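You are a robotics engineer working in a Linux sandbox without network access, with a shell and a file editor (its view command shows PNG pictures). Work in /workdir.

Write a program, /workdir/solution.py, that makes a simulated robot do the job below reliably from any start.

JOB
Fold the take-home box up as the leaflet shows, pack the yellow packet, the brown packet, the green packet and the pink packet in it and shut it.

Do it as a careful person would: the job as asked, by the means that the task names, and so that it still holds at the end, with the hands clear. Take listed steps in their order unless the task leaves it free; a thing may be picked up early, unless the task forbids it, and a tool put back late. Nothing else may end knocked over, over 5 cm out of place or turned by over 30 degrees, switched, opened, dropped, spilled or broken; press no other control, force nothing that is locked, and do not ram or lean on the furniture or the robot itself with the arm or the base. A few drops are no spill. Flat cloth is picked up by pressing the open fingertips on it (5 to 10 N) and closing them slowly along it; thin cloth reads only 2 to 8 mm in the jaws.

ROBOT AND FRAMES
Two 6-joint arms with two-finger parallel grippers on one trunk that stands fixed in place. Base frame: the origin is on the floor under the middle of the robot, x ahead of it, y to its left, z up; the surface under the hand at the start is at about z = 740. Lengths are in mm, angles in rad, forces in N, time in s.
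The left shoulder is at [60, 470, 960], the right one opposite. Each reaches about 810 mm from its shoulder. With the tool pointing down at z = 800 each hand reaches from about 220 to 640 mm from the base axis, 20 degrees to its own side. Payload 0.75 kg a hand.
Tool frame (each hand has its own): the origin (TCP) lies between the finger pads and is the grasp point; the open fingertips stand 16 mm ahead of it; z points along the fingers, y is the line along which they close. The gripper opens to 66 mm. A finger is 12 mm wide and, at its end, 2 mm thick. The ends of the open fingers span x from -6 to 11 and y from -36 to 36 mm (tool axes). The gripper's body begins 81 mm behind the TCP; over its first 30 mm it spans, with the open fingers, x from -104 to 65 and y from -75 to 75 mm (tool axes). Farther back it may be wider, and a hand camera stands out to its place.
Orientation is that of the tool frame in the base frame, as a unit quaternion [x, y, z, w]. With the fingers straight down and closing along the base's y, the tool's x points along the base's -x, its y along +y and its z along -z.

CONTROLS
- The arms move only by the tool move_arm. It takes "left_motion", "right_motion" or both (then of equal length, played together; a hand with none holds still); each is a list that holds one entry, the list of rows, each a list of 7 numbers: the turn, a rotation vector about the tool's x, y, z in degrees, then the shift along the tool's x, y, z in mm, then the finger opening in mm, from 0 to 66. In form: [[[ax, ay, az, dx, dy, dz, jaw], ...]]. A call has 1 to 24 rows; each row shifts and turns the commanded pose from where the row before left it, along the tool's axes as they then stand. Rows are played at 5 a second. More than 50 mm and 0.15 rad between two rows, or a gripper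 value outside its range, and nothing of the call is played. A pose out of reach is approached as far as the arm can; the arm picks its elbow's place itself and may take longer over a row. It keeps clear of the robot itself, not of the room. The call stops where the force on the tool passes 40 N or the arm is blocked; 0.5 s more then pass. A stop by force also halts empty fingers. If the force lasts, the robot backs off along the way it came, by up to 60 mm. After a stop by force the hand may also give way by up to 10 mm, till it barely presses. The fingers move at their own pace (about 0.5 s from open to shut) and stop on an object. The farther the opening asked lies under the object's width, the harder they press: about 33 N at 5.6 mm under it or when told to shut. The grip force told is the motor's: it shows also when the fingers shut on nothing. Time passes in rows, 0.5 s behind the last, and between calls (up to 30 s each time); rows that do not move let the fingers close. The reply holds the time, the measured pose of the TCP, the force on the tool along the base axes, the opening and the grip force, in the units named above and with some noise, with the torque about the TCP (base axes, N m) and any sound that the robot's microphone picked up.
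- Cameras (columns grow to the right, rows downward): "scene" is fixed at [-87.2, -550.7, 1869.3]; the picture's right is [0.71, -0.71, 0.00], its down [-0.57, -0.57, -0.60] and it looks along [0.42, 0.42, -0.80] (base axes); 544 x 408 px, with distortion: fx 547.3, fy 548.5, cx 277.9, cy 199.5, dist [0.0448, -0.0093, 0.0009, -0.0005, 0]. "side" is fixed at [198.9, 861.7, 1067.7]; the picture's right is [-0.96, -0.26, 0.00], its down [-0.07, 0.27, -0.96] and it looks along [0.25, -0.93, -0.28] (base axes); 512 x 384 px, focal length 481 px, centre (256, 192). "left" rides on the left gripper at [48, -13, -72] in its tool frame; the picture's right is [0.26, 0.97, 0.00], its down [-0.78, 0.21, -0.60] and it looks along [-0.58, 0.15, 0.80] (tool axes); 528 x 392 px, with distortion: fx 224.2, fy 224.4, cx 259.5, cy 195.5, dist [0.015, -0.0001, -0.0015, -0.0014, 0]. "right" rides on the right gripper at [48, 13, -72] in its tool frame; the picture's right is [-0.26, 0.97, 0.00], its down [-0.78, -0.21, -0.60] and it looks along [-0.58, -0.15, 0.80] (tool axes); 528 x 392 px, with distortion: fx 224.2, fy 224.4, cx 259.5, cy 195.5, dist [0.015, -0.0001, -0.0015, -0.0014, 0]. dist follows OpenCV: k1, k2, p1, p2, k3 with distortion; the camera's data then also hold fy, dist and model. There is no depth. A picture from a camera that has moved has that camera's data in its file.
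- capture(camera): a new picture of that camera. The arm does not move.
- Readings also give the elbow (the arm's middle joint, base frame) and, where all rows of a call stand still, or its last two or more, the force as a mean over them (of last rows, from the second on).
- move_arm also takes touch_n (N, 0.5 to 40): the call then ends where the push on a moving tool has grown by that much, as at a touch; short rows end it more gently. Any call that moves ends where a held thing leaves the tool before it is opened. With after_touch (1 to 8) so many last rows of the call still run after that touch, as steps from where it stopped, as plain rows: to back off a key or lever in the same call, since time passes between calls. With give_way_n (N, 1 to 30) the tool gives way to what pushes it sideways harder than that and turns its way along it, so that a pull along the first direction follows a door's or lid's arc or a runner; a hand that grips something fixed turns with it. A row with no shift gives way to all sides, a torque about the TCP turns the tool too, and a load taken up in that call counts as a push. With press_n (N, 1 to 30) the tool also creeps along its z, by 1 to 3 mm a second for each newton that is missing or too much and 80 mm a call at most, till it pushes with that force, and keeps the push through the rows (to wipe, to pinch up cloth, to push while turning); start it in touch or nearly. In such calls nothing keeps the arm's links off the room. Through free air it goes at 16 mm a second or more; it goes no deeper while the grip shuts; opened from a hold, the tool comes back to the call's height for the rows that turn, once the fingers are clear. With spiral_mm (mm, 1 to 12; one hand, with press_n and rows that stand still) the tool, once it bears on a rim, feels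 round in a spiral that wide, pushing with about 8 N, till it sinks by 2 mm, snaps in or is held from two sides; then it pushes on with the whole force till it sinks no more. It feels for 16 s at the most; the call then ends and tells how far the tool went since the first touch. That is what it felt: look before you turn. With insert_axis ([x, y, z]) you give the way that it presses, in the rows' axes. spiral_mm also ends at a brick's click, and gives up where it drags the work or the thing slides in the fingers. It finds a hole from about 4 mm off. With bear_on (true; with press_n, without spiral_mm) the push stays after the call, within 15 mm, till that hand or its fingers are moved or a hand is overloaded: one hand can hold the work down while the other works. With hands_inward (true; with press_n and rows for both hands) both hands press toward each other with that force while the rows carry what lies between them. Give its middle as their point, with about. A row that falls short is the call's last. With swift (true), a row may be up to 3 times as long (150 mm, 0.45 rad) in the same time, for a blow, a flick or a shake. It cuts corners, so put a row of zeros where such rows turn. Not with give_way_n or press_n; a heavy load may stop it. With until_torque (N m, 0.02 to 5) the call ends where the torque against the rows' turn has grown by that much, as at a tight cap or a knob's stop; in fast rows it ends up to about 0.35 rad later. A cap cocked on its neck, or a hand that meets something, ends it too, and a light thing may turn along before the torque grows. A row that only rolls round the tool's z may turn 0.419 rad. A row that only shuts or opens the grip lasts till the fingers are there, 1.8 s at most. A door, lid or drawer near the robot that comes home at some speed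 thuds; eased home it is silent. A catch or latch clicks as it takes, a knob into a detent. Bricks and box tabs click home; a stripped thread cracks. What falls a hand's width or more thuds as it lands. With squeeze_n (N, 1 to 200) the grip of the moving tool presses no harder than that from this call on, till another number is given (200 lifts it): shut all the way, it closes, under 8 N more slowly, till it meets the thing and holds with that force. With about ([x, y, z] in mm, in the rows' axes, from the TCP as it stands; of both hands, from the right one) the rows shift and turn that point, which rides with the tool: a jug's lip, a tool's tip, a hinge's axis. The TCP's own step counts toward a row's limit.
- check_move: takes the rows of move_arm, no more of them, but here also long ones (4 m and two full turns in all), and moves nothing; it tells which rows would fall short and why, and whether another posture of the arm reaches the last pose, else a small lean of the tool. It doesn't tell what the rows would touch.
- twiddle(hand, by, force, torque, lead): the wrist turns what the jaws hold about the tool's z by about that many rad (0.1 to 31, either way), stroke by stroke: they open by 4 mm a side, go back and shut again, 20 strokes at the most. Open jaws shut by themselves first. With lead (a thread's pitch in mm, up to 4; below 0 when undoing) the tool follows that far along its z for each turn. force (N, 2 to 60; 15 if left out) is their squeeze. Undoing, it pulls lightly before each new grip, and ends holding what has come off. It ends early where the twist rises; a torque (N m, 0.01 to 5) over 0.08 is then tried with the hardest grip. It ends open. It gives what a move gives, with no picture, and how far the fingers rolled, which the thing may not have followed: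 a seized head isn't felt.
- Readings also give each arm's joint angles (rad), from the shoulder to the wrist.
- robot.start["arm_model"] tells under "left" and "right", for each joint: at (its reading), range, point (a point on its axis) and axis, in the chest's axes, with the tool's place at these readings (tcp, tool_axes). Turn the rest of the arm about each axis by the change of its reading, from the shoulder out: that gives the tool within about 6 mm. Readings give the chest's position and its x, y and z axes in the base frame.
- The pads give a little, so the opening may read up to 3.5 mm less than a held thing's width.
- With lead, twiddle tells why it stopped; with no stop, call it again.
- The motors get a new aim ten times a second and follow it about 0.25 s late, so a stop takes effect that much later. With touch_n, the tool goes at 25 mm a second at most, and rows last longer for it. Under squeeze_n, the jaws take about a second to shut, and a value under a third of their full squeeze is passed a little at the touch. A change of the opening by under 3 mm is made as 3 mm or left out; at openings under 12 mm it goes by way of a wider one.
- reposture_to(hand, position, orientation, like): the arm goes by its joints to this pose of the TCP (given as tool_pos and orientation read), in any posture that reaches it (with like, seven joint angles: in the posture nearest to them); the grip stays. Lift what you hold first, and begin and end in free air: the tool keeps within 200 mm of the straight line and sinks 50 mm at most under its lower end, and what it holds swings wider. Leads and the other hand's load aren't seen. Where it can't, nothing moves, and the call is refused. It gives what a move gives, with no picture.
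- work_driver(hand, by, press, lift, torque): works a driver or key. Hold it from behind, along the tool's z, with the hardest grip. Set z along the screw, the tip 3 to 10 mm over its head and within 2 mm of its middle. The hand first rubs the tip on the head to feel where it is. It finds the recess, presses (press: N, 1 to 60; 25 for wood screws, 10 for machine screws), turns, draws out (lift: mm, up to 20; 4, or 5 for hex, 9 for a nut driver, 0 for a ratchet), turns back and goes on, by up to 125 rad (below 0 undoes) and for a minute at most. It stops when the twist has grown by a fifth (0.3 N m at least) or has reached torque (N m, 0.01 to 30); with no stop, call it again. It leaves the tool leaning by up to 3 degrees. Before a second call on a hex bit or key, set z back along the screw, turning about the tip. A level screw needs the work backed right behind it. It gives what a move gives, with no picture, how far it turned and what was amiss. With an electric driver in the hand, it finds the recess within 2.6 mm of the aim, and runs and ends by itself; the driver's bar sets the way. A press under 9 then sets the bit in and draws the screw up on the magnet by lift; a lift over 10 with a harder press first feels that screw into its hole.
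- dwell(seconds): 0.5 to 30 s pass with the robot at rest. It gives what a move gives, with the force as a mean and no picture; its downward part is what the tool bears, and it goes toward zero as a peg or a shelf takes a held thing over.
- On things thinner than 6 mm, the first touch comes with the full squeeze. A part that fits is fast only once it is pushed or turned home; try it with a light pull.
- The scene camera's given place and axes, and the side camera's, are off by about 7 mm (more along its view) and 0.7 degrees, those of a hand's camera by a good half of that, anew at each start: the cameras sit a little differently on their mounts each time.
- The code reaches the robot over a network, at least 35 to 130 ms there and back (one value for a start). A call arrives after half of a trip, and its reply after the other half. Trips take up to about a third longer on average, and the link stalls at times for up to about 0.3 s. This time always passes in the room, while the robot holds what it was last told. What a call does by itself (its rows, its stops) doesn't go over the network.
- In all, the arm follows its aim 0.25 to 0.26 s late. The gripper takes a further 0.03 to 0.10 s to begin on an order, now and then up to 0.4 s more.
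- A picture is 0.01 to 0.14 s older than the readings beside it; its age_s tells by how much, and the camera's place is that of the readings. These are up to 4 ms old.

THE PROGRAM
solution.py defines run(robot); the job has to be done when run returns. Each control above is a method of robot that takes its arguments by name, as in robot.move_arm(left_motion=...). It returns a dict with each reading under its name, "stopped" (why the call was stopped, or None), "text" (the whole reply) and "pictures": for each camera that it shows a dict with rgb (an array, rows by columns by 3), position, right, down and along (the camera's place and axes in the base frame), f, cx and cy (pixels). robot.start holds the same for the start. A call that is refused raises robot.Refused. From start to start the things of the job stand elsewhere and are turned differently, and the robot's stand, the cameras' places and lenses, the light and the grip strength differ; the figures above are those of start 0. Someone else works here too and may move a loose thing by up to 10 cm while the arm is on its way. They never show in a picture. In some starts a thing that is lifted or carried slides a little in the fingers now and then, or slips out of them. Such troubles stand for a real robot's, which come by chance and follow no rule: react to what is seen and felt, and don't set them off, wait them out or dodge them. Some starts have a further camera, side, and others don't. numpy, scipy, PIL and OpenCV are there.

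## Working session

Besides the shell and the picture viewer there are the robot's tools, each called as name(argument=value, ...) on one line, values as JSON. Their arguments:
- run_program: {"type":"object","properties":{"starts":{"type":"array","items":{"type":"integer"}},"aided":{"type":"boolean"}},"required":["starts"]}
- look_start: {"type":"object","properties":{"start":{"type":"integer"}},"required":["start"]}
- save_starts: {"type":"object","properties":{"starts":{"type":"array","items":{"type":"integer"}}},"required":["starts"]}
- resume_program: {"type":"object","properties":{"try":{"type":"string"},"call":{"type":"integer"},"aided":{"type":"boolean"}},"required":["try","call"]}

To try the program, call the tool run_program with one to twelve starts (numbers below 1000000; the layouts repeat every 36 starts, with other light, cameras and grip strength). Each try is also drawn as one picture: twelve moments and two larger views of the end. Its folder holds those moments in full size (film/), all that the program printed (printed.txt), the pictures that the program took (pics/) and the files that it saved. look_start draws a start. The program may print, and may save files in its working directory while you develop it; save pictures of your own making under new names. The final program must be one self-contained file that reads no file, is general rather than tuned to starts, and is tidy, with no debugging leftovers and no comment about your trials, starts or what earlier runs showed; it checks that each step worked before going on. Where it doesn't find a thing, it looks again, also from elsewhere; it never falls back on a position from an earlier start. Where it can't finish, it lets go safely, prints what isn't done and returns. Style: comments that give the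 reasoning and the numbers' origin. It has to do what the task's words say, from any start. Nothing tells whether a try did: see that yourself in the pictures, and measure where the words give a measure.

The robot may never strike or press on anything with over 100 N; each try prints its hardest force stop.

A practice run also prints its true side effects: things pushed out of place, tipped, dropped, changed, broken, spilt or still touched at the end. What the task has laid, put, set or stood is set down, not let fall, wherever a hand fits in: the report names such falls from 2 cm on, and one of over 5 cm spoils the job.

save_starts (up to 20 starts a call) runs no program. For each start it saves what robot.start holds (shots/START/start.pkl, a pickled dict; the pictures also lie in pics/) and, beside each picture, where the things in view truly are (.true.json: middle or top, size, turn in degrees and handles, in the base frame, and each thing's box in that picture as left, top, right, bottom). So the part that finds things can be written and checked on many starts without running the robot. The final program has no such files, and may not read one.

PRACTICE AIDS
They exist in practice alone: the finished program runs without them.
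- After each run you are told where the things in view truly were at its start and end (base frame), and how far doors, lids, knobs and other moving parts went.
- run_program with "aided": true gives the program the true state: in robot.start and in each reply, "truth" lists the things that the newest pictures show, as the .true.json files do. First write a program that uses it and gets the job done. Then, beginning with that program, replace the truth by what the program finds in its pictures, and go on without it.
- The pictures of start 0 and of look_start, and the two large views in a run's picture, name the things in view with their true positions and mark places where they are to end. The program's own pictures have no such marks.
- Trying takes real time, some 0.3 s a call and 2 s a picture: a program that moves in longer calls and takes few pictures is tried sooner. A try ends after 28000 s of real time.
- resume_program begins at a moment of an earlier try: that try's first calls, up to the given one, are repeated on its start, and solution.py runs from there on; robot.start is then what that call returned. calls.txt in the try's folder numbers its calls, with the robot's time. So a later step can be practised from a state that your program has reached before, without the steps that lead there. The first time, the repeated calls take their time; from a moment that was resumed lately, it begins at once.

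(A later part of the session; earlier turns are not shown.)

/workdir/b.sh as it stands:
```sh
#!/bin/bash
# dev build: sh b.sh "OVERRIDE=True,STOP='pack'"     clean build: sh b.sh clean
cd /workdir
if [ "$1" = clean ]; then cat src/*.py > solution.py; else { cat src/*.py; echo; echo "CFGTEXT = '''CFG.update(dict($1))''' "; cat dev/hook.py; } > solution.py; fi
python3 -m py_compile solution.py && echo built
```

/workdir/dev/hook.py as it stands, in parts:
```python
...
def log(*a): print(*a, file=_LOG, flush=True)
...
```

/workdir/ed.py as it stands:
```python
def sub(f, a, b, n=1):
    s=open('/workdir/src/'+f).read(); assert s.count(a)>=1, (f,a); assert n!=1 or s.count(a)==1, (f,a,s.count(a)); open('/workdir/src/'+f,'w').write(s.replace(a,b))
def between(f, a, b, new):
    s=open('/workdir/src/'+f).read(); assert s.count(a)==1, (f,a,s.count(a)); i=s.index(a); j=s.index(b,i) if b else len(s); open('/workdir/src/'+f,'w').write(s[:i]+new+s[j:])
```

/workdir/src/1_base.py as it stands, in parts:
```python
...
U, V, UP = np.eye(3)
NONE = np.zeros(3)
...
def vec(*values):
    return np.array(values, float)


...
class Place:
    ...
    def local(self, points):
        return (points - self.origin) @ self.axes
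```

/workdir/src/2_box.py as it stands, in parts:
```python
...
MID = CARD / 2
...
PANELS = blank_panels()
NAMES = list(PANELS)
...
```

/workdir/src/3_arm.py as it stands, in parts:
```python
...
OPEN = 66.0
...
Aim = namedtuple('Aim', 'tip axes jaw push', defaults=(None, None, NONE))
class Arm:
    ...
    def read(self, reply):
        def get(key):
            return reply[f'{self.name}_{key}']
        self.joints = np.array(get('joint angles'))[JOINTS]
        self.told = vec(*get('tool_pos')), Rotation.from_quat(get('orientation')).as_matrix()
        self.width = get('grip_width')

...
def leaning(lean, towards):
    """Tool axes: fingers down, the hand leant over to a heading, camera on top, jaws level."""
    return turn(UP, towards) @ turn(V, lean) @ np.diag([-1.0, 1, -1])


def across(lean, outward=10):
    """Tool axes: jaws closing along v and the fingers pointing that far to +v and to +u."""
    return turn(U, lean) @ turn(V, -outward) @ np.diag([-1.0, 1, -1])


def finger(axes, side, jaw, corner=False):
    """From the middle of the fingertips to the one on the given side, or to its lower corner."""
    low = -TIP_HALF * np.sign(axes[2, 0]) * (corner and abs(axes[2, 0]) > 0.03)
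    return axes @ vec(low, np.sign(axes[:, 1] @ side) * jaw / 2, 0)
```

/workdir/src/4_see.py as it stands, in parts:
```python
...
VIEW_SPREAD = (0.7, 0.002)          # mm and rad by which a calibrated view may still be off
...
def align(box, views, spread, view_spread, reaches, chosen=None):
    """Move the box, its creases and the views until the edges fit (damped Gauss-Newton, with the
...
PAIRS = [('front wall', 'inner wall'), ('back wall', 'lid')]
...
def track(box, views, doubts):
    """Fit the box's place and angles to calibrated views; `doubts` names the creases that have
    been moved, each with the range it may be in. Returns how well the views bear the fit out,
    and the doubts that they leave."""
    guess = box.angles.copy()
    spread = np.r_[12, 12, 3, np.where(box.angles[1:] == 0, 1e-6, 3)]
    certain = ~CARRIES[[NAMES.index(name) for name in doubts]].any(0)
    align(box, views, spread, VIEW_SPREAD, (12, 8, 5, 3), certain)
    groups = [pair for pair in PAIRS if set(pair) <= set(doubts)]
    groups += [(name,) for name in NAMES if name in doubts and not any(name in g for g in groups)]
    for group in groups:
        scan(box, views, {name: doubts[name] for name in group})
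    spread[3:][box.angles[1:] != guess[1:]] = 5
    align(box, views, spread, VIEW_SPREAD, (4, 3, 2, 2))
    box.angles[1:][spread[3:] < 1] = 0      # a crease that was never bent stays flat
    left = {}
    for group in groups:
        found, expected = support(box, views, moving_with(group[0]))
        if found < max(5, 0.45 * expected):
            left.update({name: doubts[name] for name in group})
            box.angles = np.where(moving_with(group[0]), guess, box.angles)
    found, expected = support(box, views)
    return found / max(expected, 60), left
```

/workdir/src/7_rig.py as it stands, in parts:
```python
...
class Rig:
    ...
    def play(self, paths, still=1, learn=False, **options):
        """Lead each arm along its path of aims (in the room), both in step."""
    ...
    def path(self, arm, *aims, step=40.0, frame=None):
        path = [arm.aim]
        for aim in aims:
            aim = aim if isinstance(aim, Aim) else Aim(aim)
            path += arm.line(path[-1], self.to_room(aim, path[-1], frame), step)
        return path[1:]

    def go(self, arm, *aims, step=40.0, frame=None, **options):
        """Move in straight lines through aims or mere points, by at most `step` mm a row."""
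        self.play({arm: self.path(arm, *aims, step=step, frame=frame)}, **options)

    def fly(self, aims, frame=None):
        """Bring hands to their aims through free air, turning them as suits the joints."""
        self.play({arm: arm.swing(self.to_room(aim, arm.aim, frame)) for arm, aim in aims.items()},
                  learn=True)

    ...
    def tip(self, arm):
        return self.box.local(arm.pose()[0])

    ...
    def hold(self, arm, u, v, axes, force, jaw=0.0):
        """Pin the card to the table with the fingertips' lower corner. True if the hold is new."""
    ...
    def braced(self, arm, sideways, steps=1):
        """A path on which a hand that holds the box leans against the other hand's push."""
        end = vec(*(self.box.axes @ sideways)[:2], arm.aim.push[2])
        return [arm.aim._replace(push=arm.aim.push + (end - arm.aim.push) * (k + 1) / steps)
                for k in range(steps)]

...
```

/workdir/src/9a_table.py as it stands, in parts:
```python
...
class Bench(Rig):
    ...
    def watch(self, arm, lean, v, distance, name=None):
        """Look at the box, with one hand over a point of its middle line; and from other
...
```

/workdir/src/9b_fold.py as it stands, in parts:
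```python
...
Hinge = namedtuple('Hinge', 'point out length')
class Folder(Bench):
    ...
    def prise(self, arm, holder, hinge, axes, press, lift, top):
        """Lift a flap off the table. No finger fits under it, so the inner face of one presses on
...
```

```bash
cd /workdir; grep -n "def " dev/b2.py; grep -n -i "front" dev/b2.py | head -20
```

```text
6:def tool(lean,az,roll=180): return rz(az)@ry(lean)@np.diag([1.,-1,-1])@rz(roll)
7:def arc(e,n,th):
9:def finger(R,out,jaw,xc=0): return R@vec(xc,np.sign(R[:,1]@out)*jaw/2,0)
10:def bulge(R,out,n,h):
13:def low(R): return 5*np.sign(-R[2,0])*(abs(R[2,0])>.03)
16:    def __init__(s, robot):
18:    def save(s,name): pickle.dump({k:(v.__dict__ if k in 'LR' else v) for k,v in s.__dict__.items() if k!='robot'},open(name+'.pkl','wb')); print('SAVED',name,'call',s.n)
19:    def take(s,r):
32:    def play(s,paths,still=1,learn=False,**kw):
54:    def path(s,a,pts,step=40):
60:    def go(s,a,*pts,step=40,**kw): return s.play({a:s.path(a,pts,step)},**kw)
61:    def fly(s,a,p,R,jaw=None): return s.play({a:a.swing(s.W(p),s.Rb@R,jaw)},learn=True)
62:    def wait(s,t): return s.take(s.robot.dwell(seconds=t))
63:    def snap(s,*c):
66:    def W(s,p): return s.Rb@p+s.pb
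67:    def B(s,p): return s.Rb.T@(p-s.pb)
68:    def at(s,a): p,R=a.pose(); return s.B(p),s.Rb.T@R
69:    def setbox(s,x,y,yaw): s.pb=vec(x,y,TABLE); s.Rb=rot([0,0,yaw])
70:    def rebox(s):
73:    def tell(s,tag,*arms):
75:    def hold(s,a,u,v,R,f=20,jaw=0):
78:    def unhold(s,a,h=80):
80:    def prise(s,a,h,o,e,L,R,N=14,T=5.5,top=42):
93:    def bend(s,a,o,e,L,R,ths,T=6,lap=8):
100:    def reached(s,a,o,e):
103:    def side(s,sg,top=149):
118:    def ear(s,a,su,sv,R,top=146,side=84):
126:    def upright(s,a,sg,v,R):
130:def load(robot,path):
134:def fresh(robot,start=20):
139:def tv(lean,side=15): return rx(lean)@ry(-side)@np.diag([-1.,1,-1])
140:def front_up(s,u=0):
151:def roll(s,u=0,th0=12):
163:def trial(a,path):
168:def twist(s,a,su,sv,e0=-15,top=150,side=88,r=36):
170:    def at(th,sg): dd,mm=arc(V*sv,m,th); return o+d*27+dd*r,axes(-d,sg*mm)
176:def drag(s,x,y,yaw,f=7):
186:def side2(s,sg,top=158):
202:def prise2(s,a,h,o,e,L,R,N=14,T=5.5,top=44):
209:    def wp(th,t): d,m=arc(e,UP,th); return (o+d*L-m*1.5-off,R,66,-d*np.interp(th,[8,18],[14,N])+m*t)
218:def bend2(s,a,h,o,e,L,R,top,T=6,th0=12):
220:    def wp(th,x=0):
234:def side2(s,sg,top=157):
241:def refold(s,a,o,e,L,R,top,T=5,th0=60):
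242:    def wp(th,x=0):
252:def grab_side(s,v=-40):
255:def lid_up(s,top=42):
257:    def at(th):
262:def lidpose(t):
264:def hook(t,lap=35):
267:def shift(s,x,y,yaw):
272:def wing(s,sg,top):
279:def flap(s,top):
286:def lid_up2(s,top=62,fl=55):
288:    def at(th):
294:def straddle(al,th,lam,f=0,reach=22):
298:def pack(s,c,yaw,u):
4:SHORT={'left side':'ns','right side':'fs','left front ear':'nfe','right front ear':'ffe','left back ear':'nbe','right back ear':'fbe','front wall':'fw','wall top':'wt','inner wall':'iw','back wall':'bw','lid':'lid','left lid wing':'nw','right lid wing':'fwg','lid flap':'fl'}
140:def front_up(s,u=0):
```

```bash
cd /workdir && sed -n 139,162p dev/b2.py; sed -n 202,218p dev/b2.py; for s in 20 3 18 9; do echo == $s; awk '/STEP.*front wall/{f=1} f' runs/049_start$s/log.txt | grep -E "prise:.*(fw|wt)|STEP" | cut -c1-200 | sed -E 's/(ns|nfe|nbe|fs|ffe|fbe)=[0-9]+\?? ?//g' | head -8; done
```

```text
def tv(lean,side=15): return rx(lean)@ry(-side)@np.diag([-1.,1,-1])
def front_up(s,u=0):
    L,R=s.L,s.R; e=-V; o=vec(u,-86.5,1.5)
    for k in range(3):
        s.rebox()
        if s.prise(R,L,o,e,89.7,tv(8),N=10,T=2.5,top=40): break
    else: raise SystemExit('no lift')
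    s.tell('prised',R); s.rebox(); Rt=tv(14); off=finger(Rt,e,66)
    s.go(R,(o+e*98+UP*30-off,Rt),(o+e*97+UP*5-off,),step=12); P=[]
    for th in range(10,105,12):
        d,m=arc(e,UP,th); P.append((o+d*89.7-m*1.5-arc(e,UP,max(th,72))[0]*11-off,Rt,66,m*3-d*max(0,(60-th)/12)))
    s.go(R,*P,still=8); s.tell('bent',R); s.go(R,(P[-1][0]+UP*25+e*5,)); s.tell('rest',R)
def roll(s,u=0,th0=12):
    L,R=s.L,s.R; e=-V; o=vec(u,-86.5,1.5); Rt=tv(42,10); f=arc(e,UP,71)[0]
    s.go(R,(o+e*85+UP*105,None,0),(o+e*80+UP*60,Rt,0),learn=True); P=[]
    for th in (45,60,75,90):
        d,m=arc(e,UP,th); P.append((o+d*89.7-m*3-(f if th<71 else d)*11,Rt,0,m*3))
    s.go(R,*P); s.tell('up',R); P=[]
    for ph,lam,jaw in[(90,42,0),(105,42,12),(120,42,28),(135,42,41),(150,36,46),(165,28,45),(180,20,42),(195,14,39),(210,8,35),(225,4,31),(240,0,24),(255,0,17),(270,0,9)]:
        d,m=arc(e,UP,ph); c=o+UP*43.1-V*1.5+arc(e,UP,min(ph,180))[0]*6.7; Rt=tv(lam,10)
        P.append((c+d*29-m*2.5-finger(Rt,V,jaw),Rt,jaw,vec(0,np.interp(ph,[90,120,150,180],[3,3.5,2,0]),m[2]*8)))
    s.go(R,*P[:4]); s.tell('135',R); s.go(R,*P[4:7]); s.tell('180',R); s.go(R,*P[7:10]); s.tell('225',R); s.go(R,*P[10:]); s.tell('270',R)
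    s.go(R,(P[-1][0],None,2),still=4); s.tell('pinch',R); s.snap('scene'); s.save('c')
    s.go(R,(P[-1][0],None,25),(P[-1][0]+UP*70,)); s.tell('free',R)
def prise2(s,a,h,o,e,L,R,N=14,T=5.5,top=44):
    off=finger(R,e,66,low(R)); p=o+e*L-UP*1.5-off
    s.fly(a,p+e*8+UP*70,R,66); s.go(a,(p+e*8+UP*10,),step=20,learn=True)
    s.go(a,(p+e*8,R,66,-UP*2),step=5)
    dz=np.clip(s.at(a)[0][2]-p[2]-.5,-2,4); p=p+UP*dz; off=off-UP*dz; hp=h.push.copy(); a.heavy=True
    s.go(a,(p,R,66,-e*5-UP*3),step=3,still=0)
    s.play({a:s.path(a,[(p,R,66,-e*15*k-UP*3) for k in(.6,1)]),h:[(*h.aim,h.jaw,hp+s.Rb@e*N*.55*k) for k in(.6,1)]}); s.tell('load %.1f'%dz,a); a.heavy=False
    def wp(th,t): d,m=arc(e,UP,th); return (o+d*L-m*1.5-off,R,66,-d*np.interp(th,[8,18],[14,N])+m*t)
    s.go(a,*[wp(th*top/42,T*t) for th,t in [(0,-.3),(.5,0),(1,0),(2,.2),(3,.3),(4.5,.4),(6,.5),(8,.6),(10,.7),(14,.8),(18,.9),(22,1),(26,1),(30,1),(34,1),(38,1)]],still=0); t=T
    for k in range(4):
        x=s.at(a)[0]+off-o; th=np.degrees(np.arctan2(x@UP,x@e)+1.5/L); r=np.hypot(x@UP,x@e)
        print('   th %.0f r %.1f'%(th,r-L),end='')
        if th>top-4 or r<L-10: break
        t+=min(2,(top-th)*.15); s.go(a,wp(top,t),still=0)
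    s.wait(1); s.tell('lifted',a)
    s.play({a:s.path(a,[(s.B(a.aim[0])+e*12,),(p+e*8+UP*30,)]),h:[(*h.aim,h.jaw,hp)]})
def bend2(s,a,h,o,e,L,R,top,T=6,th0=12):
== 20
STEP call 194 t338 fold the front wall | T[377 5 0] 
   208  357 prise:1510           L[1 34 8]d[1 -0 2]F[1 4 22]w0 R[3 -125 56]d[-2 2 -1]F[2 -6 -2]w66 T[377 6 0] fw=24 wt=13 iw=11
   209  359 prise:1519           L[1 34 8]d[1 -0 2]F[2 4 21]w0 R[3 -125 57]d[-1 3 0]F[1 -7 -0]w66 T[377 6 0] fw=25 wt=13 iw=11
   210  360 prise:1520           L[1 34 7]d[1 0 2]F[4 -3 21]w0 R[4 -156 44]d[-1 -2 -1]F[2 4 -2]w66 T[377 6 0] fw=6
STEP call 215 t366 fold the front wall | T[377 6 0] fw=6
   216  370 prise:1493           L[1 33 7]d[1 0 2]F[3 -4 22]w0 R[5 -153 77]d[-0 -1 1]F[3 3 -0]w66 T[377 6 0] fw=6
   217  372 prise:1494           L[1 34 7]d[1 1 1]F[3 -5 20]w0 R[4 -154 16]d[-1 -2 1]F[1 2 2]w66 T[377 6 0] fw=6
   218  373 prise:1495           L[1 34 7]d[1 1 1]F[3 -5 21]w0 R[3 -154 5]d[-2 -3 -1]F[-2 -2 5]w66 T[377 6 0] fw=6
== 3
STEP call 273 t497 fold the front wall | T[382 -14 -7] 
   287  516 prise:1510           L[0 35 6]d[0 1 1]F[1 4 22]w0 R[4 -122 57]d[-0 6 -1]F[2 -6 -1]w66 T[382 -12 -7] fw=19 wt=22 iw=14
   288  518 prise:1519           L[0 35 6]d[0 1 1]F[2 4 22]w0 R[5 -121 58]d[-0 6 1]F[1 -5 -1]w66 T[382 -12 -7] fw=20 wt=22 iw=14
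   289  518 prise:1520           L[-0 35 5]d[0 1 -0]F[1 -0 20]w0 R[4 -152 46]d[-0 1 -0]F[2 4 -2]w66 T[382 -12 -7] fw=4 wt=6
STEP call 294 t524 fold the front wall | T[382 -12 -7] fw=4 wt=6
   295  529 prise:1493           L[-1 34 5]d[-1 2 -1]F[3 -2 21]w0 R[6 -153 75]d[1 -1 -0]F[1 0 2]w66 T[382 -12 -7] fw=4 wt=6
   296  530 prise:1494           L[-1 33 5]d[-1 1 -0]F[2 -2 20]w0 R[5 -151 18]d[0 1 2]F[1 1 2]w66 T[382 -12 -7] fw=4 wt=6
   297  531 prise:1495           L[-1 33 5]d[-1 1 -0]F[2 -2 19]w0 R[4 -152 5]d[-0 -1 -1]F[-2 -1 6]w66 T[382 -12 -7] fw=4 wt=6
== 18
STEP call 177 t317 fold the front wall | T[381 -6 -3] 
   191  337 prise:1510           L[-0 36 6]d[-0 2 0]F[4 3 23]w0 R[4 -122 57]d[-1 5 -0]F[1 -8 -1]w66 T[380 -4 -3] fw=20 wt=20 iw=14
   192  339 prise:1519           L[-0 36 6]d[-0 2 0]F[4 3 20]w0 R[4 -122 58]d[-1 5 0]F[1 -6 0]w66 T[380 -4 -3] fw=21 wt=21 iw=14
   193  340 prise:1520           L[-1 36 6]d[-1 3 -0]F[4 -3 20]w0 R[4 -155 41]d[-0 -1 -5]F[2 3 0]w66 T[380 -4 -3] fw=4 wt=6
STEP call 198 t346 fold the front wall | T[379 -4 -3] fw=4 wt=6
STEP call 206 t362 fold the front wall | T[379 -3 -3] fw=44 wt=7 iw=1
STEP call 234 t402 fold the front wall | T[379 -2 -3] fw=51 wt=8 iw=1
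STEP call 251 t427 fold the front wall | T[378 -3 -3] fw=40 wt=7 iw=1
== 9
STEP call 208 t352 fold the front wall | T[382 7 4] 
   222  371 prise:1510           L[-0 37 4]d[-0 4 -1]F[3 4 21]w0 R[5 -122 58]d[-0 6 1]F[0 -7 -0]w66 T[382 9 4] fw=21 wt=18 iw=14
   223  373 prise:1519           L[-0 37 4]d[-0 4 -1]F[4 2 21]w0 R[5 -121 60]d[0 7 2]F[1 -6 -1]w66 T[382 9 4] fw=22 wt=19 iw=14
   224  374 prise:1520           L[0 37 5]d[-0 3 -1]F[3 0 20]w0 R[3 -154 43]d[-2 -0 -3]F[1 2 0]w66 T[382 9 4] fw=4 wt=3 iw=-1
STEP call 229 t379 fold the front wall | T[381 9 5] fw=4 wt=3 iw=-1
   230  384 prise:1493           L[0 35 4]d[-0 4 -1]F[3 -3 19]w0 R[6 -151 77]d[1 1 1]F[4 3 -1]w66 T[381 9 5] fw=4 wt=3 iw=-1
   231  386 prise:1494           L[0 35 4]d[-1 3 -1]F[2 -1 21]w0 R[5 -151 16]d[1 0 0]F[-0 0 2]w66 T[381 9 5] fw=4 wt=3 iw=-1
   232  387 prise:1495           L[0 35 4]d[-1 3 -1]F[3 -2 22]w0 R[4 -153 5]d[-1 -1 -1]F[1 0 2]w66 T[381 9 5] fw=4 wt=3 iw=-1
```

```bash
cd /workdir && ls runs/049_start20 | grep -v pkl; for s in 20 3 18 9; do echo == $s; awk '/STEP.*front wall/{f=1} f' runs/049_start$s/log.txt | grep -E "prise:" | cut -c1-200 | sed -E 's/(ns|nfe|nbe|fs|ffe|fbe)=[0-9]+\?? ?//g' | head -6; done
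```

```text
calls.txt
film
film.png
log.txt
pics
printed.txt
solution.py
== 20
   203  348 prise:1493           L[1 33 7]d[1 -1 1]F[3 -4 20]w0 R[5 -152 76]d[0 -0 0]F[3 3 -1]w66 T[377 5 0] 
   204  350 prise:1494           L[1 33 7]d[1 -1 1]F[3 -5 19]w0 R[5 -152 14]d[-0 -1 -2]F[1 1 2]w66 T[377 5 0] 
   205  351 prise:1495           L[1 33 7]d[1 -1 1]F[3 -4 20]w0 R[3 -155 4]d[-2 -3 -1]F[-1 -1 3]w66 T[377 5 0] 
   206  352 prise:1504           L[1 33 7]d[1 -1 1]F[3 -4 19]w0 R[4 -143 5]d[-1 1 1]F[-5 -9 6]w66 T[377 5 0] 
   207  354 prise:1505           L[1 34 7]d[2 0 1]F[1 5 22]w0 R[4 -142 5]d[-1 2 1]F[-4 -19 5]w66 T[377 5 0] 
   208  357 prise:1510           L[1 34 8]d[1 -0 2]F[1 4 22]w0 R[3 -125 56]d[-2 2 -1]F[2 -6 -2]w66 T[377 6 0] fw=24 wt=13 iw=11
== 3
   282  507 prise:1493           L[-0 33 5]d[-0 -0 -0]F[7 -7 20]w0 R[7 -154 76]d[3 -2 0]F[0 1 1]w66 T[382 -13 -7] 
   283  508 prise:1494           L[0 33 7]d[0 -1 1]F[6 -7 19]w0 R[6 -153 17]d[1 -2 1]F[0 1 2]w66 T[382 -13 -7] 
   284  510 prise:1495           L[-0 33 6]d[-0 -0 0]F[6 -6 19]w0 R[4 -154 5]d[-1 -3 -1]F[-3 -4 7]w66 T[382 -13 -8] 
   285  511 prise:1504           L[-0 33 6]d[-0 -0 0]F[6 -5 19]w0 R[5 -143 6]d[0 1 1]F[-5 -10 8]w66 T[382 -13 -7] 
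   286  512 prise:1505           L[-0 34 6]d[-0 0 -0]F[0 5 24]w0 R[4 -142 5]d[-0 2 1]F[-5 -23 10]w66 T[382 -12 -7] 
   287  516 prise:1510           L[0 35 6]d[0 1 1]F[1 4 22]w0 R[4 -122 57]d[-0 6 -1]F[2 -6 -1]w66 T[382 -12 -7] fw=19 wt=22 iw=14
== 18
   186  328 prise:1493           L[-0 34 6]d[-0 1 0]F[7 -5 20]w0 R[6 -153 77]d[1 -2 1]F[1 1 0]w66 T[380 -5 -3] 
   187  330 prise:1494           L[-0 34 6]d[-0 1 0]F[6 -5 20]w0 R[5 -152 17]d[0 -0 1]F[0 0 2]w66 T[380 -5 -3] 
   188  331 prise:1495           L[-0 34 6]d[-0 1 0]F[5 -5 19]w0 R[4 -153 5]d[-1 -1 -1]F[-3 -2 10]w66 T[380 -5 -3] 
   189  332 prise:1504           L[-1 35 6]d[-1 2 -0]F[3 -5 21]w0 R[4 -143 5]d[-1 0 1]F[-3 -10 8]w66 T[380 -5 -3] 
   190  333 prise:1505           L[-1 36 5]d[-1 2 -1]F[3 4 25]w0 R[4 -143 5]d[-1 1 1]F[-4 -22 10]w66 T[380 -4 -3] 
   191  337 prise:1510           L[-0 36 6]d[-0 2 0]F[4 3 23]w0 R[4 -122 57]d[-1 5 -0]F[1 -8 -1]w66 T[380 -4 -3] fw=20 wt=20 iw=14
== 9
   217  362 prise:1493           L[-0 35 5]d[-0 2 -1]F[5 -6 19]w0 R[5 -152 77]d[1 0 1]F[4 3 -1]w66 T[382 8 4] 
   218  364 prise:1494           L[-0 35 5]d[-0 2 -1]F[4 -6 19]w0 R[4 -152 16]d[-1 -1 -0]F[-0 -2 2]w66 T[381 8 4] 
   219  365 prise:1495           L[1 36 5]d[0 3 -1]F[4 -6 18]w0 R[5 -151 5]d[-0 0 -1]F[-0 2 2]w66 T[381 8 4] 
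   220  366 prise:1504           L[1 36 5]d[0 3 -1]F[3 -4 19]w0 R[4 -143 4]d[-1 0 -1]F[-5 -9 5]w66 T[381 8 4] 
   221  368 prise:1505           L[1 37 5]d[1 3 -1]F[1 8 22]w0 R[5 -142 5]d[1 2 0]F[-2 -19 5]w66 T[382 9 5] 
   222  371 prise:1510           L[-0 37 4]d[-0 4 -1]F[3 4 21]w0 R[5 -122 58]d[-0 6 1]F[0 -7 -0]w66 T[382 9 4] fw=21 wt=18 iw=14
```

```bash
cd /workdir && diff <(sed -n '/def prise/,/def bend/p' runs/049_start20/solution.py) <(sed -n '/def prise/,/def bend/p' runs/052_start20/solution.py); grep -n "self.prise" runs/049_start20/solution.py; diff <(sed -n '/^class Arm/,/^def leaning/p' runs/049_start20/solution.py) <(sed -n '/^class Arm/,/^def leaning/p' runs/052_start20/solution.py); grep -E "prise:15(47|42)|STEP.*side" runs/052_start*/log.txt | cut -c1-200 | grep -v "nbe=8" | head -50
```

```text
1612:            self.prise(left, right, hinge, axes, *((14, 5.5) if side else (15, 6.2)), 44)
1676:            self.prise(right, left, hinge, across(8, 15), 10, 2.5, 40)
87c87,89
<         count = int(max(norm(end.tip - start.tip) / 45, norm(last - first) / 0.14)) + 1
---
>         turned = [self.chain(first + (last - first) * t)[1] for t in np.linspace(0, 1, 9)]
>         spin = 8 * max(norm(logrot(a.T @ b)) for a, b in zip(turned, turned[1:]))
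>         count = int(max(norm(end.tip - start.tip) / 44, spin / 0.135, max(abs(last - first)) / 0.16)) + 1
runs/052_start0/log.txt:STEP call 14 t17 move the pink packet aside | T[434 80 -3] 
runs/052_start0/log.txt:STEP call 33 t47 move the pink packet aside | T[434 80 -3] 
runs/052_start0/log.txt:STEP call 74 t104 fold the far side up | T[382 11 -2] 
runs/052_start0/log.txt:    85  120 prise:1542           L[101 13 8]d[-2 2 1]F[18 1 11]w66 R[4 -3 2]d[0 -3 -4]F[-8 3 20]w0 T[382 9 -2] 
runs/052_start0/log.txt:    86  124 prise:1547           L[90 13 37]d[-4 2 2]F[19 -2 2]w66 R[4 -3 2]d[-0 -3 -4]F[-8 3 19]w0 T[382 9 -2] fs=43
runs/052_start0/log.txt:STEP call 92 t131 fold the far side up | T[382 9 -2] fs=19
runs/052_start0/log.txt:STEP call 105 t151 fold the near side up | T[381 9 -2] fs=92 ffe=-40 fbe=-40
runs/052_start0/log.txt:   110  160 prise:1542           L[-102 10 6]d[0 -0 1]F[-22 8 9]w66 R[5 -2 1]d[-1 -3 -5]F[11 5 18]w0 T[381 9 -2] fs=92 ffe=-40 fbe=-40
runs/052_start0/log.txt:   111  164 prise:1547           L[-93 11 33]d[1 0 -1]F[-16 2 2]w66 R[5 -3 1]d[-0 -4 -5]F[12 3 18]w0 T[382 8 -2] ns=39 fs=92 ffe=-40 fbe=-40
runs/052_start0/log.txt:STEP call 118 t171 fold the near side up | T[382 8 -2] ns=29 fs=92 ffe=-40 fbe=-40
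runs/052_start20/log.txt:STEP call 14 t16 move the green packet aside | T[392 44 4] 
runs/052_start20/log.txt:STEP call 54 t72 fold the far side up | T[382 7 1] 
runs/052_start20/log.txt:    65   87 prise:1542           L[102 13 10]d[-0 1 1]F[15 2 9]w66 R[2 -0 5]d[-2 0 -1]F[-7 2 25]w0 T[382 7 1] 
runs/052_start20/log.txt:    66   91 prise:1547           L[91 13 39]d[-3 1 3]F[17 -3 1]w66 R[3 -0 5]d[-2 0 -1]F[-6 1 23]w0 T[382 7 1] fs=43
runs/052_start20/log.txt:STEP call 72 t97 fold the far side up | T[382 7 1] fs=19
runs/052_start20/log.txt:STEP call 85 t117 fold the near side up | T[381 7 1] fs=92 ffe=-41 fbe=-41
runs/052_start20/log.txt:    90  125 prise:1542           L[-101 8 8]d[1 -2 1]F[-20 5 8]w66 R[2 -3 5]d[-3 -1 -1]F[10 4 20]w0 T[381 6 1] fs=92 ffe=-41 fbe=-41
runs/052_start20/log.txt:    91  129 prise:1547           L[-95 9 30]d[-1 -1 -4]F[-17 1 1]w66 R[2 -3 5]d[-3 -2 -1]F[11 3 19]w0 T[381 6 1] ns=33 fs=92 ffe=-41 fbe=-41
runs/052_start20/log.txt:STEP call 98 t136 fold the near side up | T[381 6 1] ns=30 fs=92 ffe=-41 fbe=-41
runs/052_start3/log.txt:STEP call 14 t16 move the green packet aside | T[365 58 -2] 
runs/052_start3/log.txt:STEP call 30 t44 move the yellow packet aside | T[365 58 -2] 
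runs/052_start3/log.txt:STEP call 46 t69 move the brown packet aside | T[365 58 -2] 
runs/052_start3/log.txt:STEP call 62 t95 move the pink packet aside | T[365 58 -2] 
runs/052_start3/log.txt:STEP call 103 t154 fold the far side up | T[370 -2 -2] 
runs/052_start3/log.txt:   114  170 prise:1542           L[101 10 6]d[-2 1 0]F[14 4 9]w66 R[4 -3 5]d[-1 -2 -0]F[-9 4 22]w0 T[370 -2 -2] 
runs/052_start3/log.txt:   115  174 prise:1547           L[88 11 38]d[-5 1 4]F[17 -2 2]w66 R[3 -3 5]d[-1 -2 -0]F[-8 4 20]w0 T[370 -2 -2] fs=47
runs/052_start3/log.txt:STEP call 121 t180 fold the far side up | T[370 -2 -2] fs=21
runs/052_start3/log.txt:STEP call 134 t200 fold the near side up | T[369 -2 -2] fs=92 ffe=-40 fbe=-40
runs/052_start3/log.txt:   139  208 prise:1542           L[-101 9 5]d[2 -0 0]F[-21 12 9]w66 R[4 -4 5]d[-1 -2 -1]F[10 3 20]w0 T[369 -2 -2] fs=92 ffe=-40 fbe=-40
runs/052_start3/log.txt:   140  212 prise:1547           L[-93 10 31]d[1 1 -2]F[-16 3 0]w66 R[4 -4 5]d[-1 -3 -1]F[11 2 19]w0 T[369 -2 -2] ns=37 fs=92 ffe=-40 fbe=-40
runs/052_start3/log.txt:STEP call 147 t218 fold the near side up | T[369 -3 -2] ns=24 fs=92 ffe=-40 fbe=-40
runs/052_start7/log.txt:STEP call 14 t17 move the brown packet aside | T[417 167 -12] 
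runs/052_start7/log.txt:STEP call 29 t42 move the yellow packet aside | T[417 167 -12] 
runs/052_start7/log.txt:STEP call 82 t112 fold the far side up | T[372 3 -4] 
runs/052_start7/log.txt:    93  130 prise:1542           L[101 10 7]d[-1 0 1]F[19 1 9]w66 R[2 -3 2]d[-2 -2 -4]F[-6 3 17]w0 T[372 2 -4] 
runs/052_start7/log.txt:    94  134 prise:1547           L[89 11 37]d[-5 1 3]F[17 -1 2]w66 R[1 -3 1]d[-3 -3 -5]F[-7 4 18]w0 T[372 2 -4] fs=46
runs/052_start7/log.txt:STEP call 100 t140 fold the far side up | T[371 2 -4] fs=21
runs/052_start7/log.txt:STEP call 113 t161 fold the near side up | T[371 2 -4] fs=93 ffe=-41 fbe=-41
runs/052_start7/log.txt:   118  169 prise:1542           L[-101 10 3]d[2 1 -1]F[-19 6 5]w66 R[1 -4 1]d[-4 -4 -5]F[10 3 19]w0 T[371 2 -4] fs=93 ffe=-41 fbe=-41
runs/052_start7/log.txt:   119  173 prise:1547           L[-92 9 31]d[2 1 -2]F[-15 2 1]w66 R[2 -5 1]d[-3 -4 -5]F[10 2 17]w0 T[371 1 -4] ns=39 fs=93 ffe=-41 fbe=-41
runs/052_start7/log.txt:STEP call 132 t185 fold the near side up | T[371 1 -4] ns=32 fs=92 ffe=-41 fbe=-41
```

```bash
cd /workdir && cat dev/pre1.py; python3 - <<'E'
from ed import sub
sub('src/4_see.py',"""    spread[3:][box.angles[1:] != guess[1:]] = 5
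    align(box, views, spread, VIEW_SPREAD, (4, 3, 2, 2))
    box.angles[1:][spread[3:] < 1] = 0      # a crease that was never bent stays flat
""","""    spread[3:][abs(box.angles - aligned)[1:] > 0] = 5
    align(box, views, spread, VIEW_SPREAD, (4, 3, 2, 2))
    box.angles[1:][spread[3:] < 1] = 0      # a crease that was never bent stays flat
""")
sub('src/4_see.py',"""    groups = [pair for pair in PAIRS""","""    aligned = box.angles.copy()
    groups = [pair for pair in PAIRS""")
E
cat > dev/pre2.py <<'E'
# prise experiments on the front chain
for k in NAMES:
    if k in ('front wall','wall top','inner wall','back wall','lid','near wing','far wing','flap'): job.box[k]=0
def edgez():
    P=SPY.parts; a=np.radians(np.cumsum([P[k]['now'] for k in ('front wall','wall top','inner wall')])); return np.sin(a)@[43.1,6.7,39.9]
def trial(self,axes,N,hs,u=0,L=89.7,down=3,chunks=1):
    arm,holder=self.right,self.left; out=-V; point=vec(u,-86.5,MID)
    offset=finger(axes,out,OPEN,corner=True); start=point+out*L-UP*MID-offset
    self.fly({arm:Aim(start+out*10+UP*25,axes,OPEN)})
    self.go(arm,start+out*8+UP*10,step=25,learn=True)
    self.go(arm,Aim(start+out*8,push=-UP*2),step=5)
    felt=UP*np.clip(self.tip(arm)[2]-start[2]-0.5,-2,4); z0=self.tip(arm)[2]-start[2]
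    arm.lifting=True
    self.go(arm,Aim(start+felt,push=-out*5-UP*down),step=3,still=0)
    self.play({arm:self.path(arm,*[Aim(start+felt,push=-out*f-UP*down) for f in (0.6*N,N)]),holder:self.braced(holder,out*5.5,2)})
    arm.lifting=False; z1=self.tip(arm)[2]-start[2]; res=[]
    for part in np.array_split(np.array(hs,float),chunks):
        self.go(arm,*[Aim(start+felt+UP*h-out*h*h/2/L,push=-out*N+UP*np.interp(h,[0,.4,2,15],[-1.5,0,0,2])) for h in part],still=0)
        res.append('%.1f/%.1f/%.1f'%(part[-1],self.tip(arm)[2]-start[2],edgez()))
    log('TRIAL N',N,'z0 %.1f z1 %.1f'%(z0,z1),*res)
    self.play({arm:self.path(arm,self.box.local(arm.aim.tip)+out*12,start+out*12+UP*20),holder:self.braced(holder,NONE)},still=0)
job.hold(job.left,0,38,leaning(33,90),19); job.watch(job.right,30,-90,220)
slow=[0,.4,.8,1.6,2.3,3.6,4.6,6.3,8]
fast=[0,.9,1.7,3.6,5,8]
trial(job,across(8,15),15,slow,chunks=9)
trial(job,across(8,15),15,slow)
trial(job,across(8,15),15,fast)
trial(job,across(8,0),15,slow,chunks=9)
trial(job,across(8,0),15,slow)
trial(job,across(8,0),15,fast)
job.watch(job.right,30,-90,220)
trial(job,across(20,0),15,slow)
trial(job,across(20,0),15,fast)
trial(job,across(8,15),9,slow)
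trial(job,across(8,15),9,fast)
trial(job,across(0,15),15,slow)
trial(job,across(0,15),15,fast)
raise SystemExit
E
sh b.sh "RUN='052_start7',CALL=213,PRE='pre2'"
```

```text
def dbg(job):
    self=job; name='near back ear'; arm=self.left
    side = PANELS[PANELS[name].parent]
    up, inward = arc(side.out, UP, 88)
    foot = vec(side.crease[0], *PANELS[name].crease[1:])
    def at(angle, sign):
        along, ahead = arc(PANELS[name].out, inward, angle)
        return Aim(foot + up * 27 + along * 36, np.c_[np.cross(sign * ahead, -up), sign * ahead, -up])
    angles = np.linspace(self.box[name], 150, 12)
    sign = min((1, -1), key=lambda s: abs(arm.posture(self.to_room(at(angles.mean(), s), arm.aim))[0][5]))
    start = at(angles[0], sign); log('sign',sign,angles[0])
    self.fly({arm: start._replace(tip=start.tip + UP * 55, jaw=56)})
    self.go(arm, start, step=15, learn=True)
    self.go(arm, start._replace(jaw=0), still=3)
    for a in angles[1:7]:
        self.go(arm, at(a,sign)); log('a',a,'q',arm.joints.round(2).tolist(),'rot err',np.degrees(logrot(arm.pose()[1]@arm.aim.axes.T)))
        self.capture('scene','left')
    raise SystemExit
dbg(job)
builtTraceback (most recent call last):
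  File "<stdin>", line 2, in <module>
  File "/workdir/ed.py", line 2, in sub
    s=open('/workdir/src/'+f).read(); assert s.count(a)>=1, (f,a); assert n!=1 or s.count(a)==1, (f,a,s.count(a)); open('/workdir/src/'+f,'w').write(s.replace(a,b))
      ~~~~^^^^^^^^^^^^^^^^^^^
FileNotFoundError: [Errno 2] No such file or directory: '/workdir/src/src/4_see.py'
```

resume_program(try="052_start7", call=213, aided=true)

```text
start 7: the program ran to its end; ended at 488 s after 111 calls; force stops 0; side effects: take home box is still touched; picture: runs/053_start7/film.png
truly, at the start (base frame, mm): take-home box middle [417.0, 167.0, 742.0], turned -12.0 degrees; packet middle [335.0, -136.0, 752.0], turned -76.0 degrees; take-home box inside top [418.0, 169.0, 743.0], turned -12.0 degrees; packet middle [462.0, -149.0, 752.0], turned 65.0 degrees; packet middle [558.0, -37.0, 752.0], turned 87.0 degrees; packet middle [603.0, -203.0, 752.0], turned 3.0 degrees; take-home box left front ear middle [284.0, 83.0, 742.0], turned to -0.0 degrees (shut 90.0, open 0.0); take-home box left side middle [307.0, 191.0, 742.0], turned to -0.0 degrees (shut 90.0, open 0.0); take-home box front wall middle [395.0, 61.0, 742.0], turned to -0.0 degrees (shut 90.0, open 0.0); take-home box inner wall middle [385.0, 13.0, 742.0], turned to 0.0 degrees (shut 90.0, open 0.0); take-home box wall top middle [390.0, 37.0, 742.0], turned to 0.0 degrees (shut 90.0, open 0.0); take-home box left back ear middle [329.0, 296.0, 742.0], turned to 0.0 degrees (shut 90.0, open 0.0); take-home box right front ear middle [505.0, 36.0, 742.0], turned to -0.0 degrees (shut 90.0, open 0.0); take-home box back wall middle [440.0, 273.0, 742.0], turned to -0.1 degrees (shut 90.0, open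 0.0); take-home box right side middle [528.0, 144.0, 742.0], turned to -0.0 degrees (shut 90.0, open 0.0); take-home box left lid wing middle [360.0, 398.0, 741.0], turned to 0.0 degrees (shut 90.0, open 0.0)
truly, at the end (base frame, mm): take-home box middle [372.0, 6.0, 741.0], turned -2.0 degrees; packet middle [612.0, -137.0, 752.0], turned 15.0 degrees; take-home box inside top [372.0, 7.0, 743.0], turned -2.0 degrees; packet middle [441.0, -218.0, 752.0], turned -166.0 degrees; packet middle [558.0, -37.0, 752.0], turned 87.0 degrees; packet middle [603.0, -203.0, 752.0], turned 3.0 degrees; take-home box inner wall middle [367.0, -152.0, 743.0], turned to 1.1 degrees (shut 90.0, open 0.0); take-home box wall top middle [368.0, -127.0, 742.0], turned to 1.1 degrees (shut 90.0, open 0.0); take-home box front wall middle [369.0, -102.0, 742.0], turned to 0.1 degrees (shut 90.0, open 0.0); take-home box back wall middle [375.0, 114.0, 741.0], turned to 0.2 degrees (shut 90.0, open 0.0); take-home box left back ear middle [307.0, 93.0, 763.0], turned to 85.7 degrees (shut 90.0, open 0.0); take-home box right back ear middle [443.0, 89.0, 764.0], turned to 84.7 degrees (shut 90.0, open 0.0); take-home box right front ear middle [435.0, -82.0, 765.0], turned to 85.0 degrees (shut 90.0, open 0.0); take-home box left front ear middle [304.0, -78.0, 764.0], turned to 85.2 degrees (shut 90.0, open 0.0); take-home box left side middle [280.0, 9.0, 763.0], turned to 88.6 degrees (shut 90.0, open 0.0); take-home box right side middle [465.0, 3.0, 763.0], turned to 86.3 degrees (shut 90.0, open 0.0)
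truly, parts that move: take-home box left front ear turns from 90 (shut) to 0 (open) degrees: -0 at the start, -70.5 to 149.8 on the way, 85.2 at the end; take-home box left side turns from 90 (shut) to 0 (open) degrees: -0 at the start, -0.1 to 158.2 on the way, 88.6 at the end; take-home box front wall turns from 90 (shut) to 0 (open) degrees: -0 at the start, -0.1 to 4 on the way, 0.1 at the end; take-home box inner wall turns from 90 (shut) to 0 (open) degrees: 0 at the start, 0 to 2.7 on the way, 1.1 at the end; take-home box wall top turns from 90 (shut) to 0 (open) degrees: 0 at the start, 0 to 3 on the way, 1.1 at the end; take-home box left back ear turns from 90 (shut) to 0 (open) degrees: 0 at the start, -70.4 to 150.8 on the way, 85.7 at the end; take-home box right front ear turns from 90 (shut) to 0 (open) degrees: -0 at the start, -78.9 to 149.5 on the way, 85 at the end; take-home box back wall turns from 90 (shut) to 0 (open) degrees: -0.1 at the start, -0.6 to 1.2 on the way, 0.2 at the end
STOPPED by hook
calls 324 t488 steps 14 last: fold the near front ear in | T[372 6 -2] ns=89 nfe=85 nbe=86 fs=86 ffe=85 fbe=85 wt=1 iw=1
```

```bash
cd /workdir && python3 - <<'E'
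from ed import sub
sub('4_see.py',"""    spread[3:][box.angles[1:] != guess[1:]] = 5
""","""    spread[3:][(box.angles != aligned)[1:]] = 5
""")
sub('4_see.py',"""    groups = [pair for pair in PAIRS""","""    aligned = box.angles.copy()
    groups = [pair for pair in PAIRS""")
E
grep TRIAL runs/053_start7/log.txt; grep -B12 -m1 TRIAL runs/053_start7/log.txt | cut -c1-200| sed -E 's/(ns|nfe|nbe|fs|ffe|fbe)=[0-9]+\?? ?//g'
```

```text
TRIAL N 15 z0 -1.1 z1 -2.7 0.0/-2.7/0.2 0.4/-2.3/0.3 0.8/-2.2/0.6 1.6/-1.4/0.9 2.3/-1.5/1.1 3.6/-0.9/1.6 4.6/-0.9/2.0 6.3/1.7/3.8 8.0/4.2/7.0
TRIAL N 15 z0 -1.5 z1 -3.5 8.0/1.8/6.3
TRIAL N 15 z0 -2.7 z1 -3.4 8.0/-0.0/4.3
TRIAL N 15 z0 -0.7 z1 -3.6 0.0/-3.6/0.9 0.4/-3.6/1.2 0.8/-2.7/1.5 1.6/-2.6/1.5 2.3/-2.6/1.6 3.6/-1.4/2.7 4.6/-0.5/4.0 6.3/2.2/6.4 8.0/5.4/10.3
TRIAL N 15 z0 -2.9 z1 -4.4 8.0/2.2/6.6
TRIAL N 15 z0 -2.5 z1 -3.0 8.0/3.7/7.7
TRIAL N 15 z0 -1.3 z1 -3.8 8.0/2.4/6.0
TRIAL N 15 z0 -2.5 z1 -3.6 8.0/3.2/7.3
TRIAL N 9 z0 -0.9 z1 -2.8 8.0/5.4/8.5
TRIAL N 9 z0 -1.0 z1 -4.3 8.0/0.2/4.3
TRIAL N 15 z0 -1.0 z1 -1.3 8.0/1.3/3.9
TRIAL N 15 z0 -0.4 z1 -1.8 8.0/1.1/4.0
   223  358 trial:11             L[-1 35 5]d[-1 2 -1]F[2 -2 22]w0 R[5 -152 5]d[0 -1 -1]F[1 0 2]w64 T[370 1 -3] 
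   224  359 trial:14             L[-1 35 5]d[-1 2 -1]F[1 -1 21]w0 R[3 -144 2]d[-2 0 -2]F[-3 -8 3]w64 T[370 1 -3] 
   225  360 trial:15             L[-1 36 4]d[-1 3 -1]F[-1 6 23]w0 R[3 -142 3]d[-2 2 -1]F[-5 -19 4]w66 T[370 2 -3] 
   226  361 trial:18             L[-1 36 4]d[-1 3 -1]F[0 8 25]w0 R[3 -142 3]d[-1 2 -1]F[-2 -15 -2]w66 T[370 2 -3] 
   227  362 trial:18             L[-1 36 4]d[-1 3 -2]F[1 8 24]w0 R[4 -141 4]d[-1 3 -1]F[-5 -17 -3]w66 T[370 2 -3] 
   228  363 trial:18             L[-0 36 5]d[-1 3 -1]F[0 7 23]w0 R[4 -141 4]d[-1 3 -1]F[-2 -14 -3]w66 T[370 3 -3] 
   229  364 trial:18             L[-0 36 5]d[-1 3 -1]F[-1 7 23]w0 R[4 -141 4]d[-1 3 -1]F[1 -13 -4]w66 T[370 3 -3] 
   230  364 trial:18             L[-0 36 5]d[-1 3 -1]F[0 7 23]w0 R[4 -141 4]d[-1 2 -2]F[0 -14 -4]w66 T[370 3 -3] 
   231  365 trial:18             L[-1 36 5]d[-1 3 -1]F[0 7 23]w0 R[4 -141 5]d[-1 3 -3]F[-0 -14 -4]w66 T[370 3 -3] fw=1
   232  366 trial:18             L[-1 36 5]d[-1 3 -1]F[1 7 22]w0 R[4 -141 5]d[-0 2 -4]F[2 -11 -4]w66 T[370 3 -3] fw=1
   233  367 trial:18             L[-1 36 5]d[-1 3 -1]F[0 8 22]w0 R[5 -141 8]d[-0 3 -3]F[2 -12 -3]w66 T[370 3 -3] fw=2
   234  368 trial:18             L[-1 36 5]d[-1 3 -1]F[-1 8 23]w0 R[4 -141 10]d[-1 2 -2]F[-0 -14 -4]w66 T[370 3 -3] fw=2 wt=2 iw=2
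TRIAL N 15 z0 -1.1 z1 -2.7 0.0/-2.7/0.2 0.4/-2.3/0.3 0.8/-2.2/0.6 1.6/-1.4/0.9 2.3/-1.5/1.1 3.6/-0.9/1.6 4.6/-0.9/2.0 6.3/1.7/3.8 8.0/4.2/7.0
```

```bash
cd /workdir && python3 - <<'E'
s=open('dev/pre2.py').read()
s=s[:s.index('slow=[')]+'''
f2=[0,.9,1.7,3.6,5,7.9,10,13.7]
def flatten():
    job.go(job.right,Aim(vec(0,-165,25),across(8,15),0)); job.go(job.right,vec(0,-165,6),Aim(vec(0,-165,3),push=-UP*8),step=6); log('FLAT %.1f'%edgez()); job.go(job.right,vec(0,-165,25)); log('FLAT %.1f'%edgez())
trial(job,across(8,15),15,f2); flatten()
trial(job,across(8,15),15,[0,2,5,9,14]); flatten()
trial(job,across(8,15),15,[0,7,14]); flatten()
job.watch(job.right,30,-90,220)
job.prise(job.right, job.left, Hinge(PANELS['front wall'].crease,-V,89.7), across(8, 15), 10, 2.5, 46); log('REAL %.1f'%edgez())
raise SystemExit
'''
open('dev/pre2.py','w').write(s)
E
sh b.sh "RUN='052_start7',CALL=213,PRE='pre2'"
```

```text
built
```

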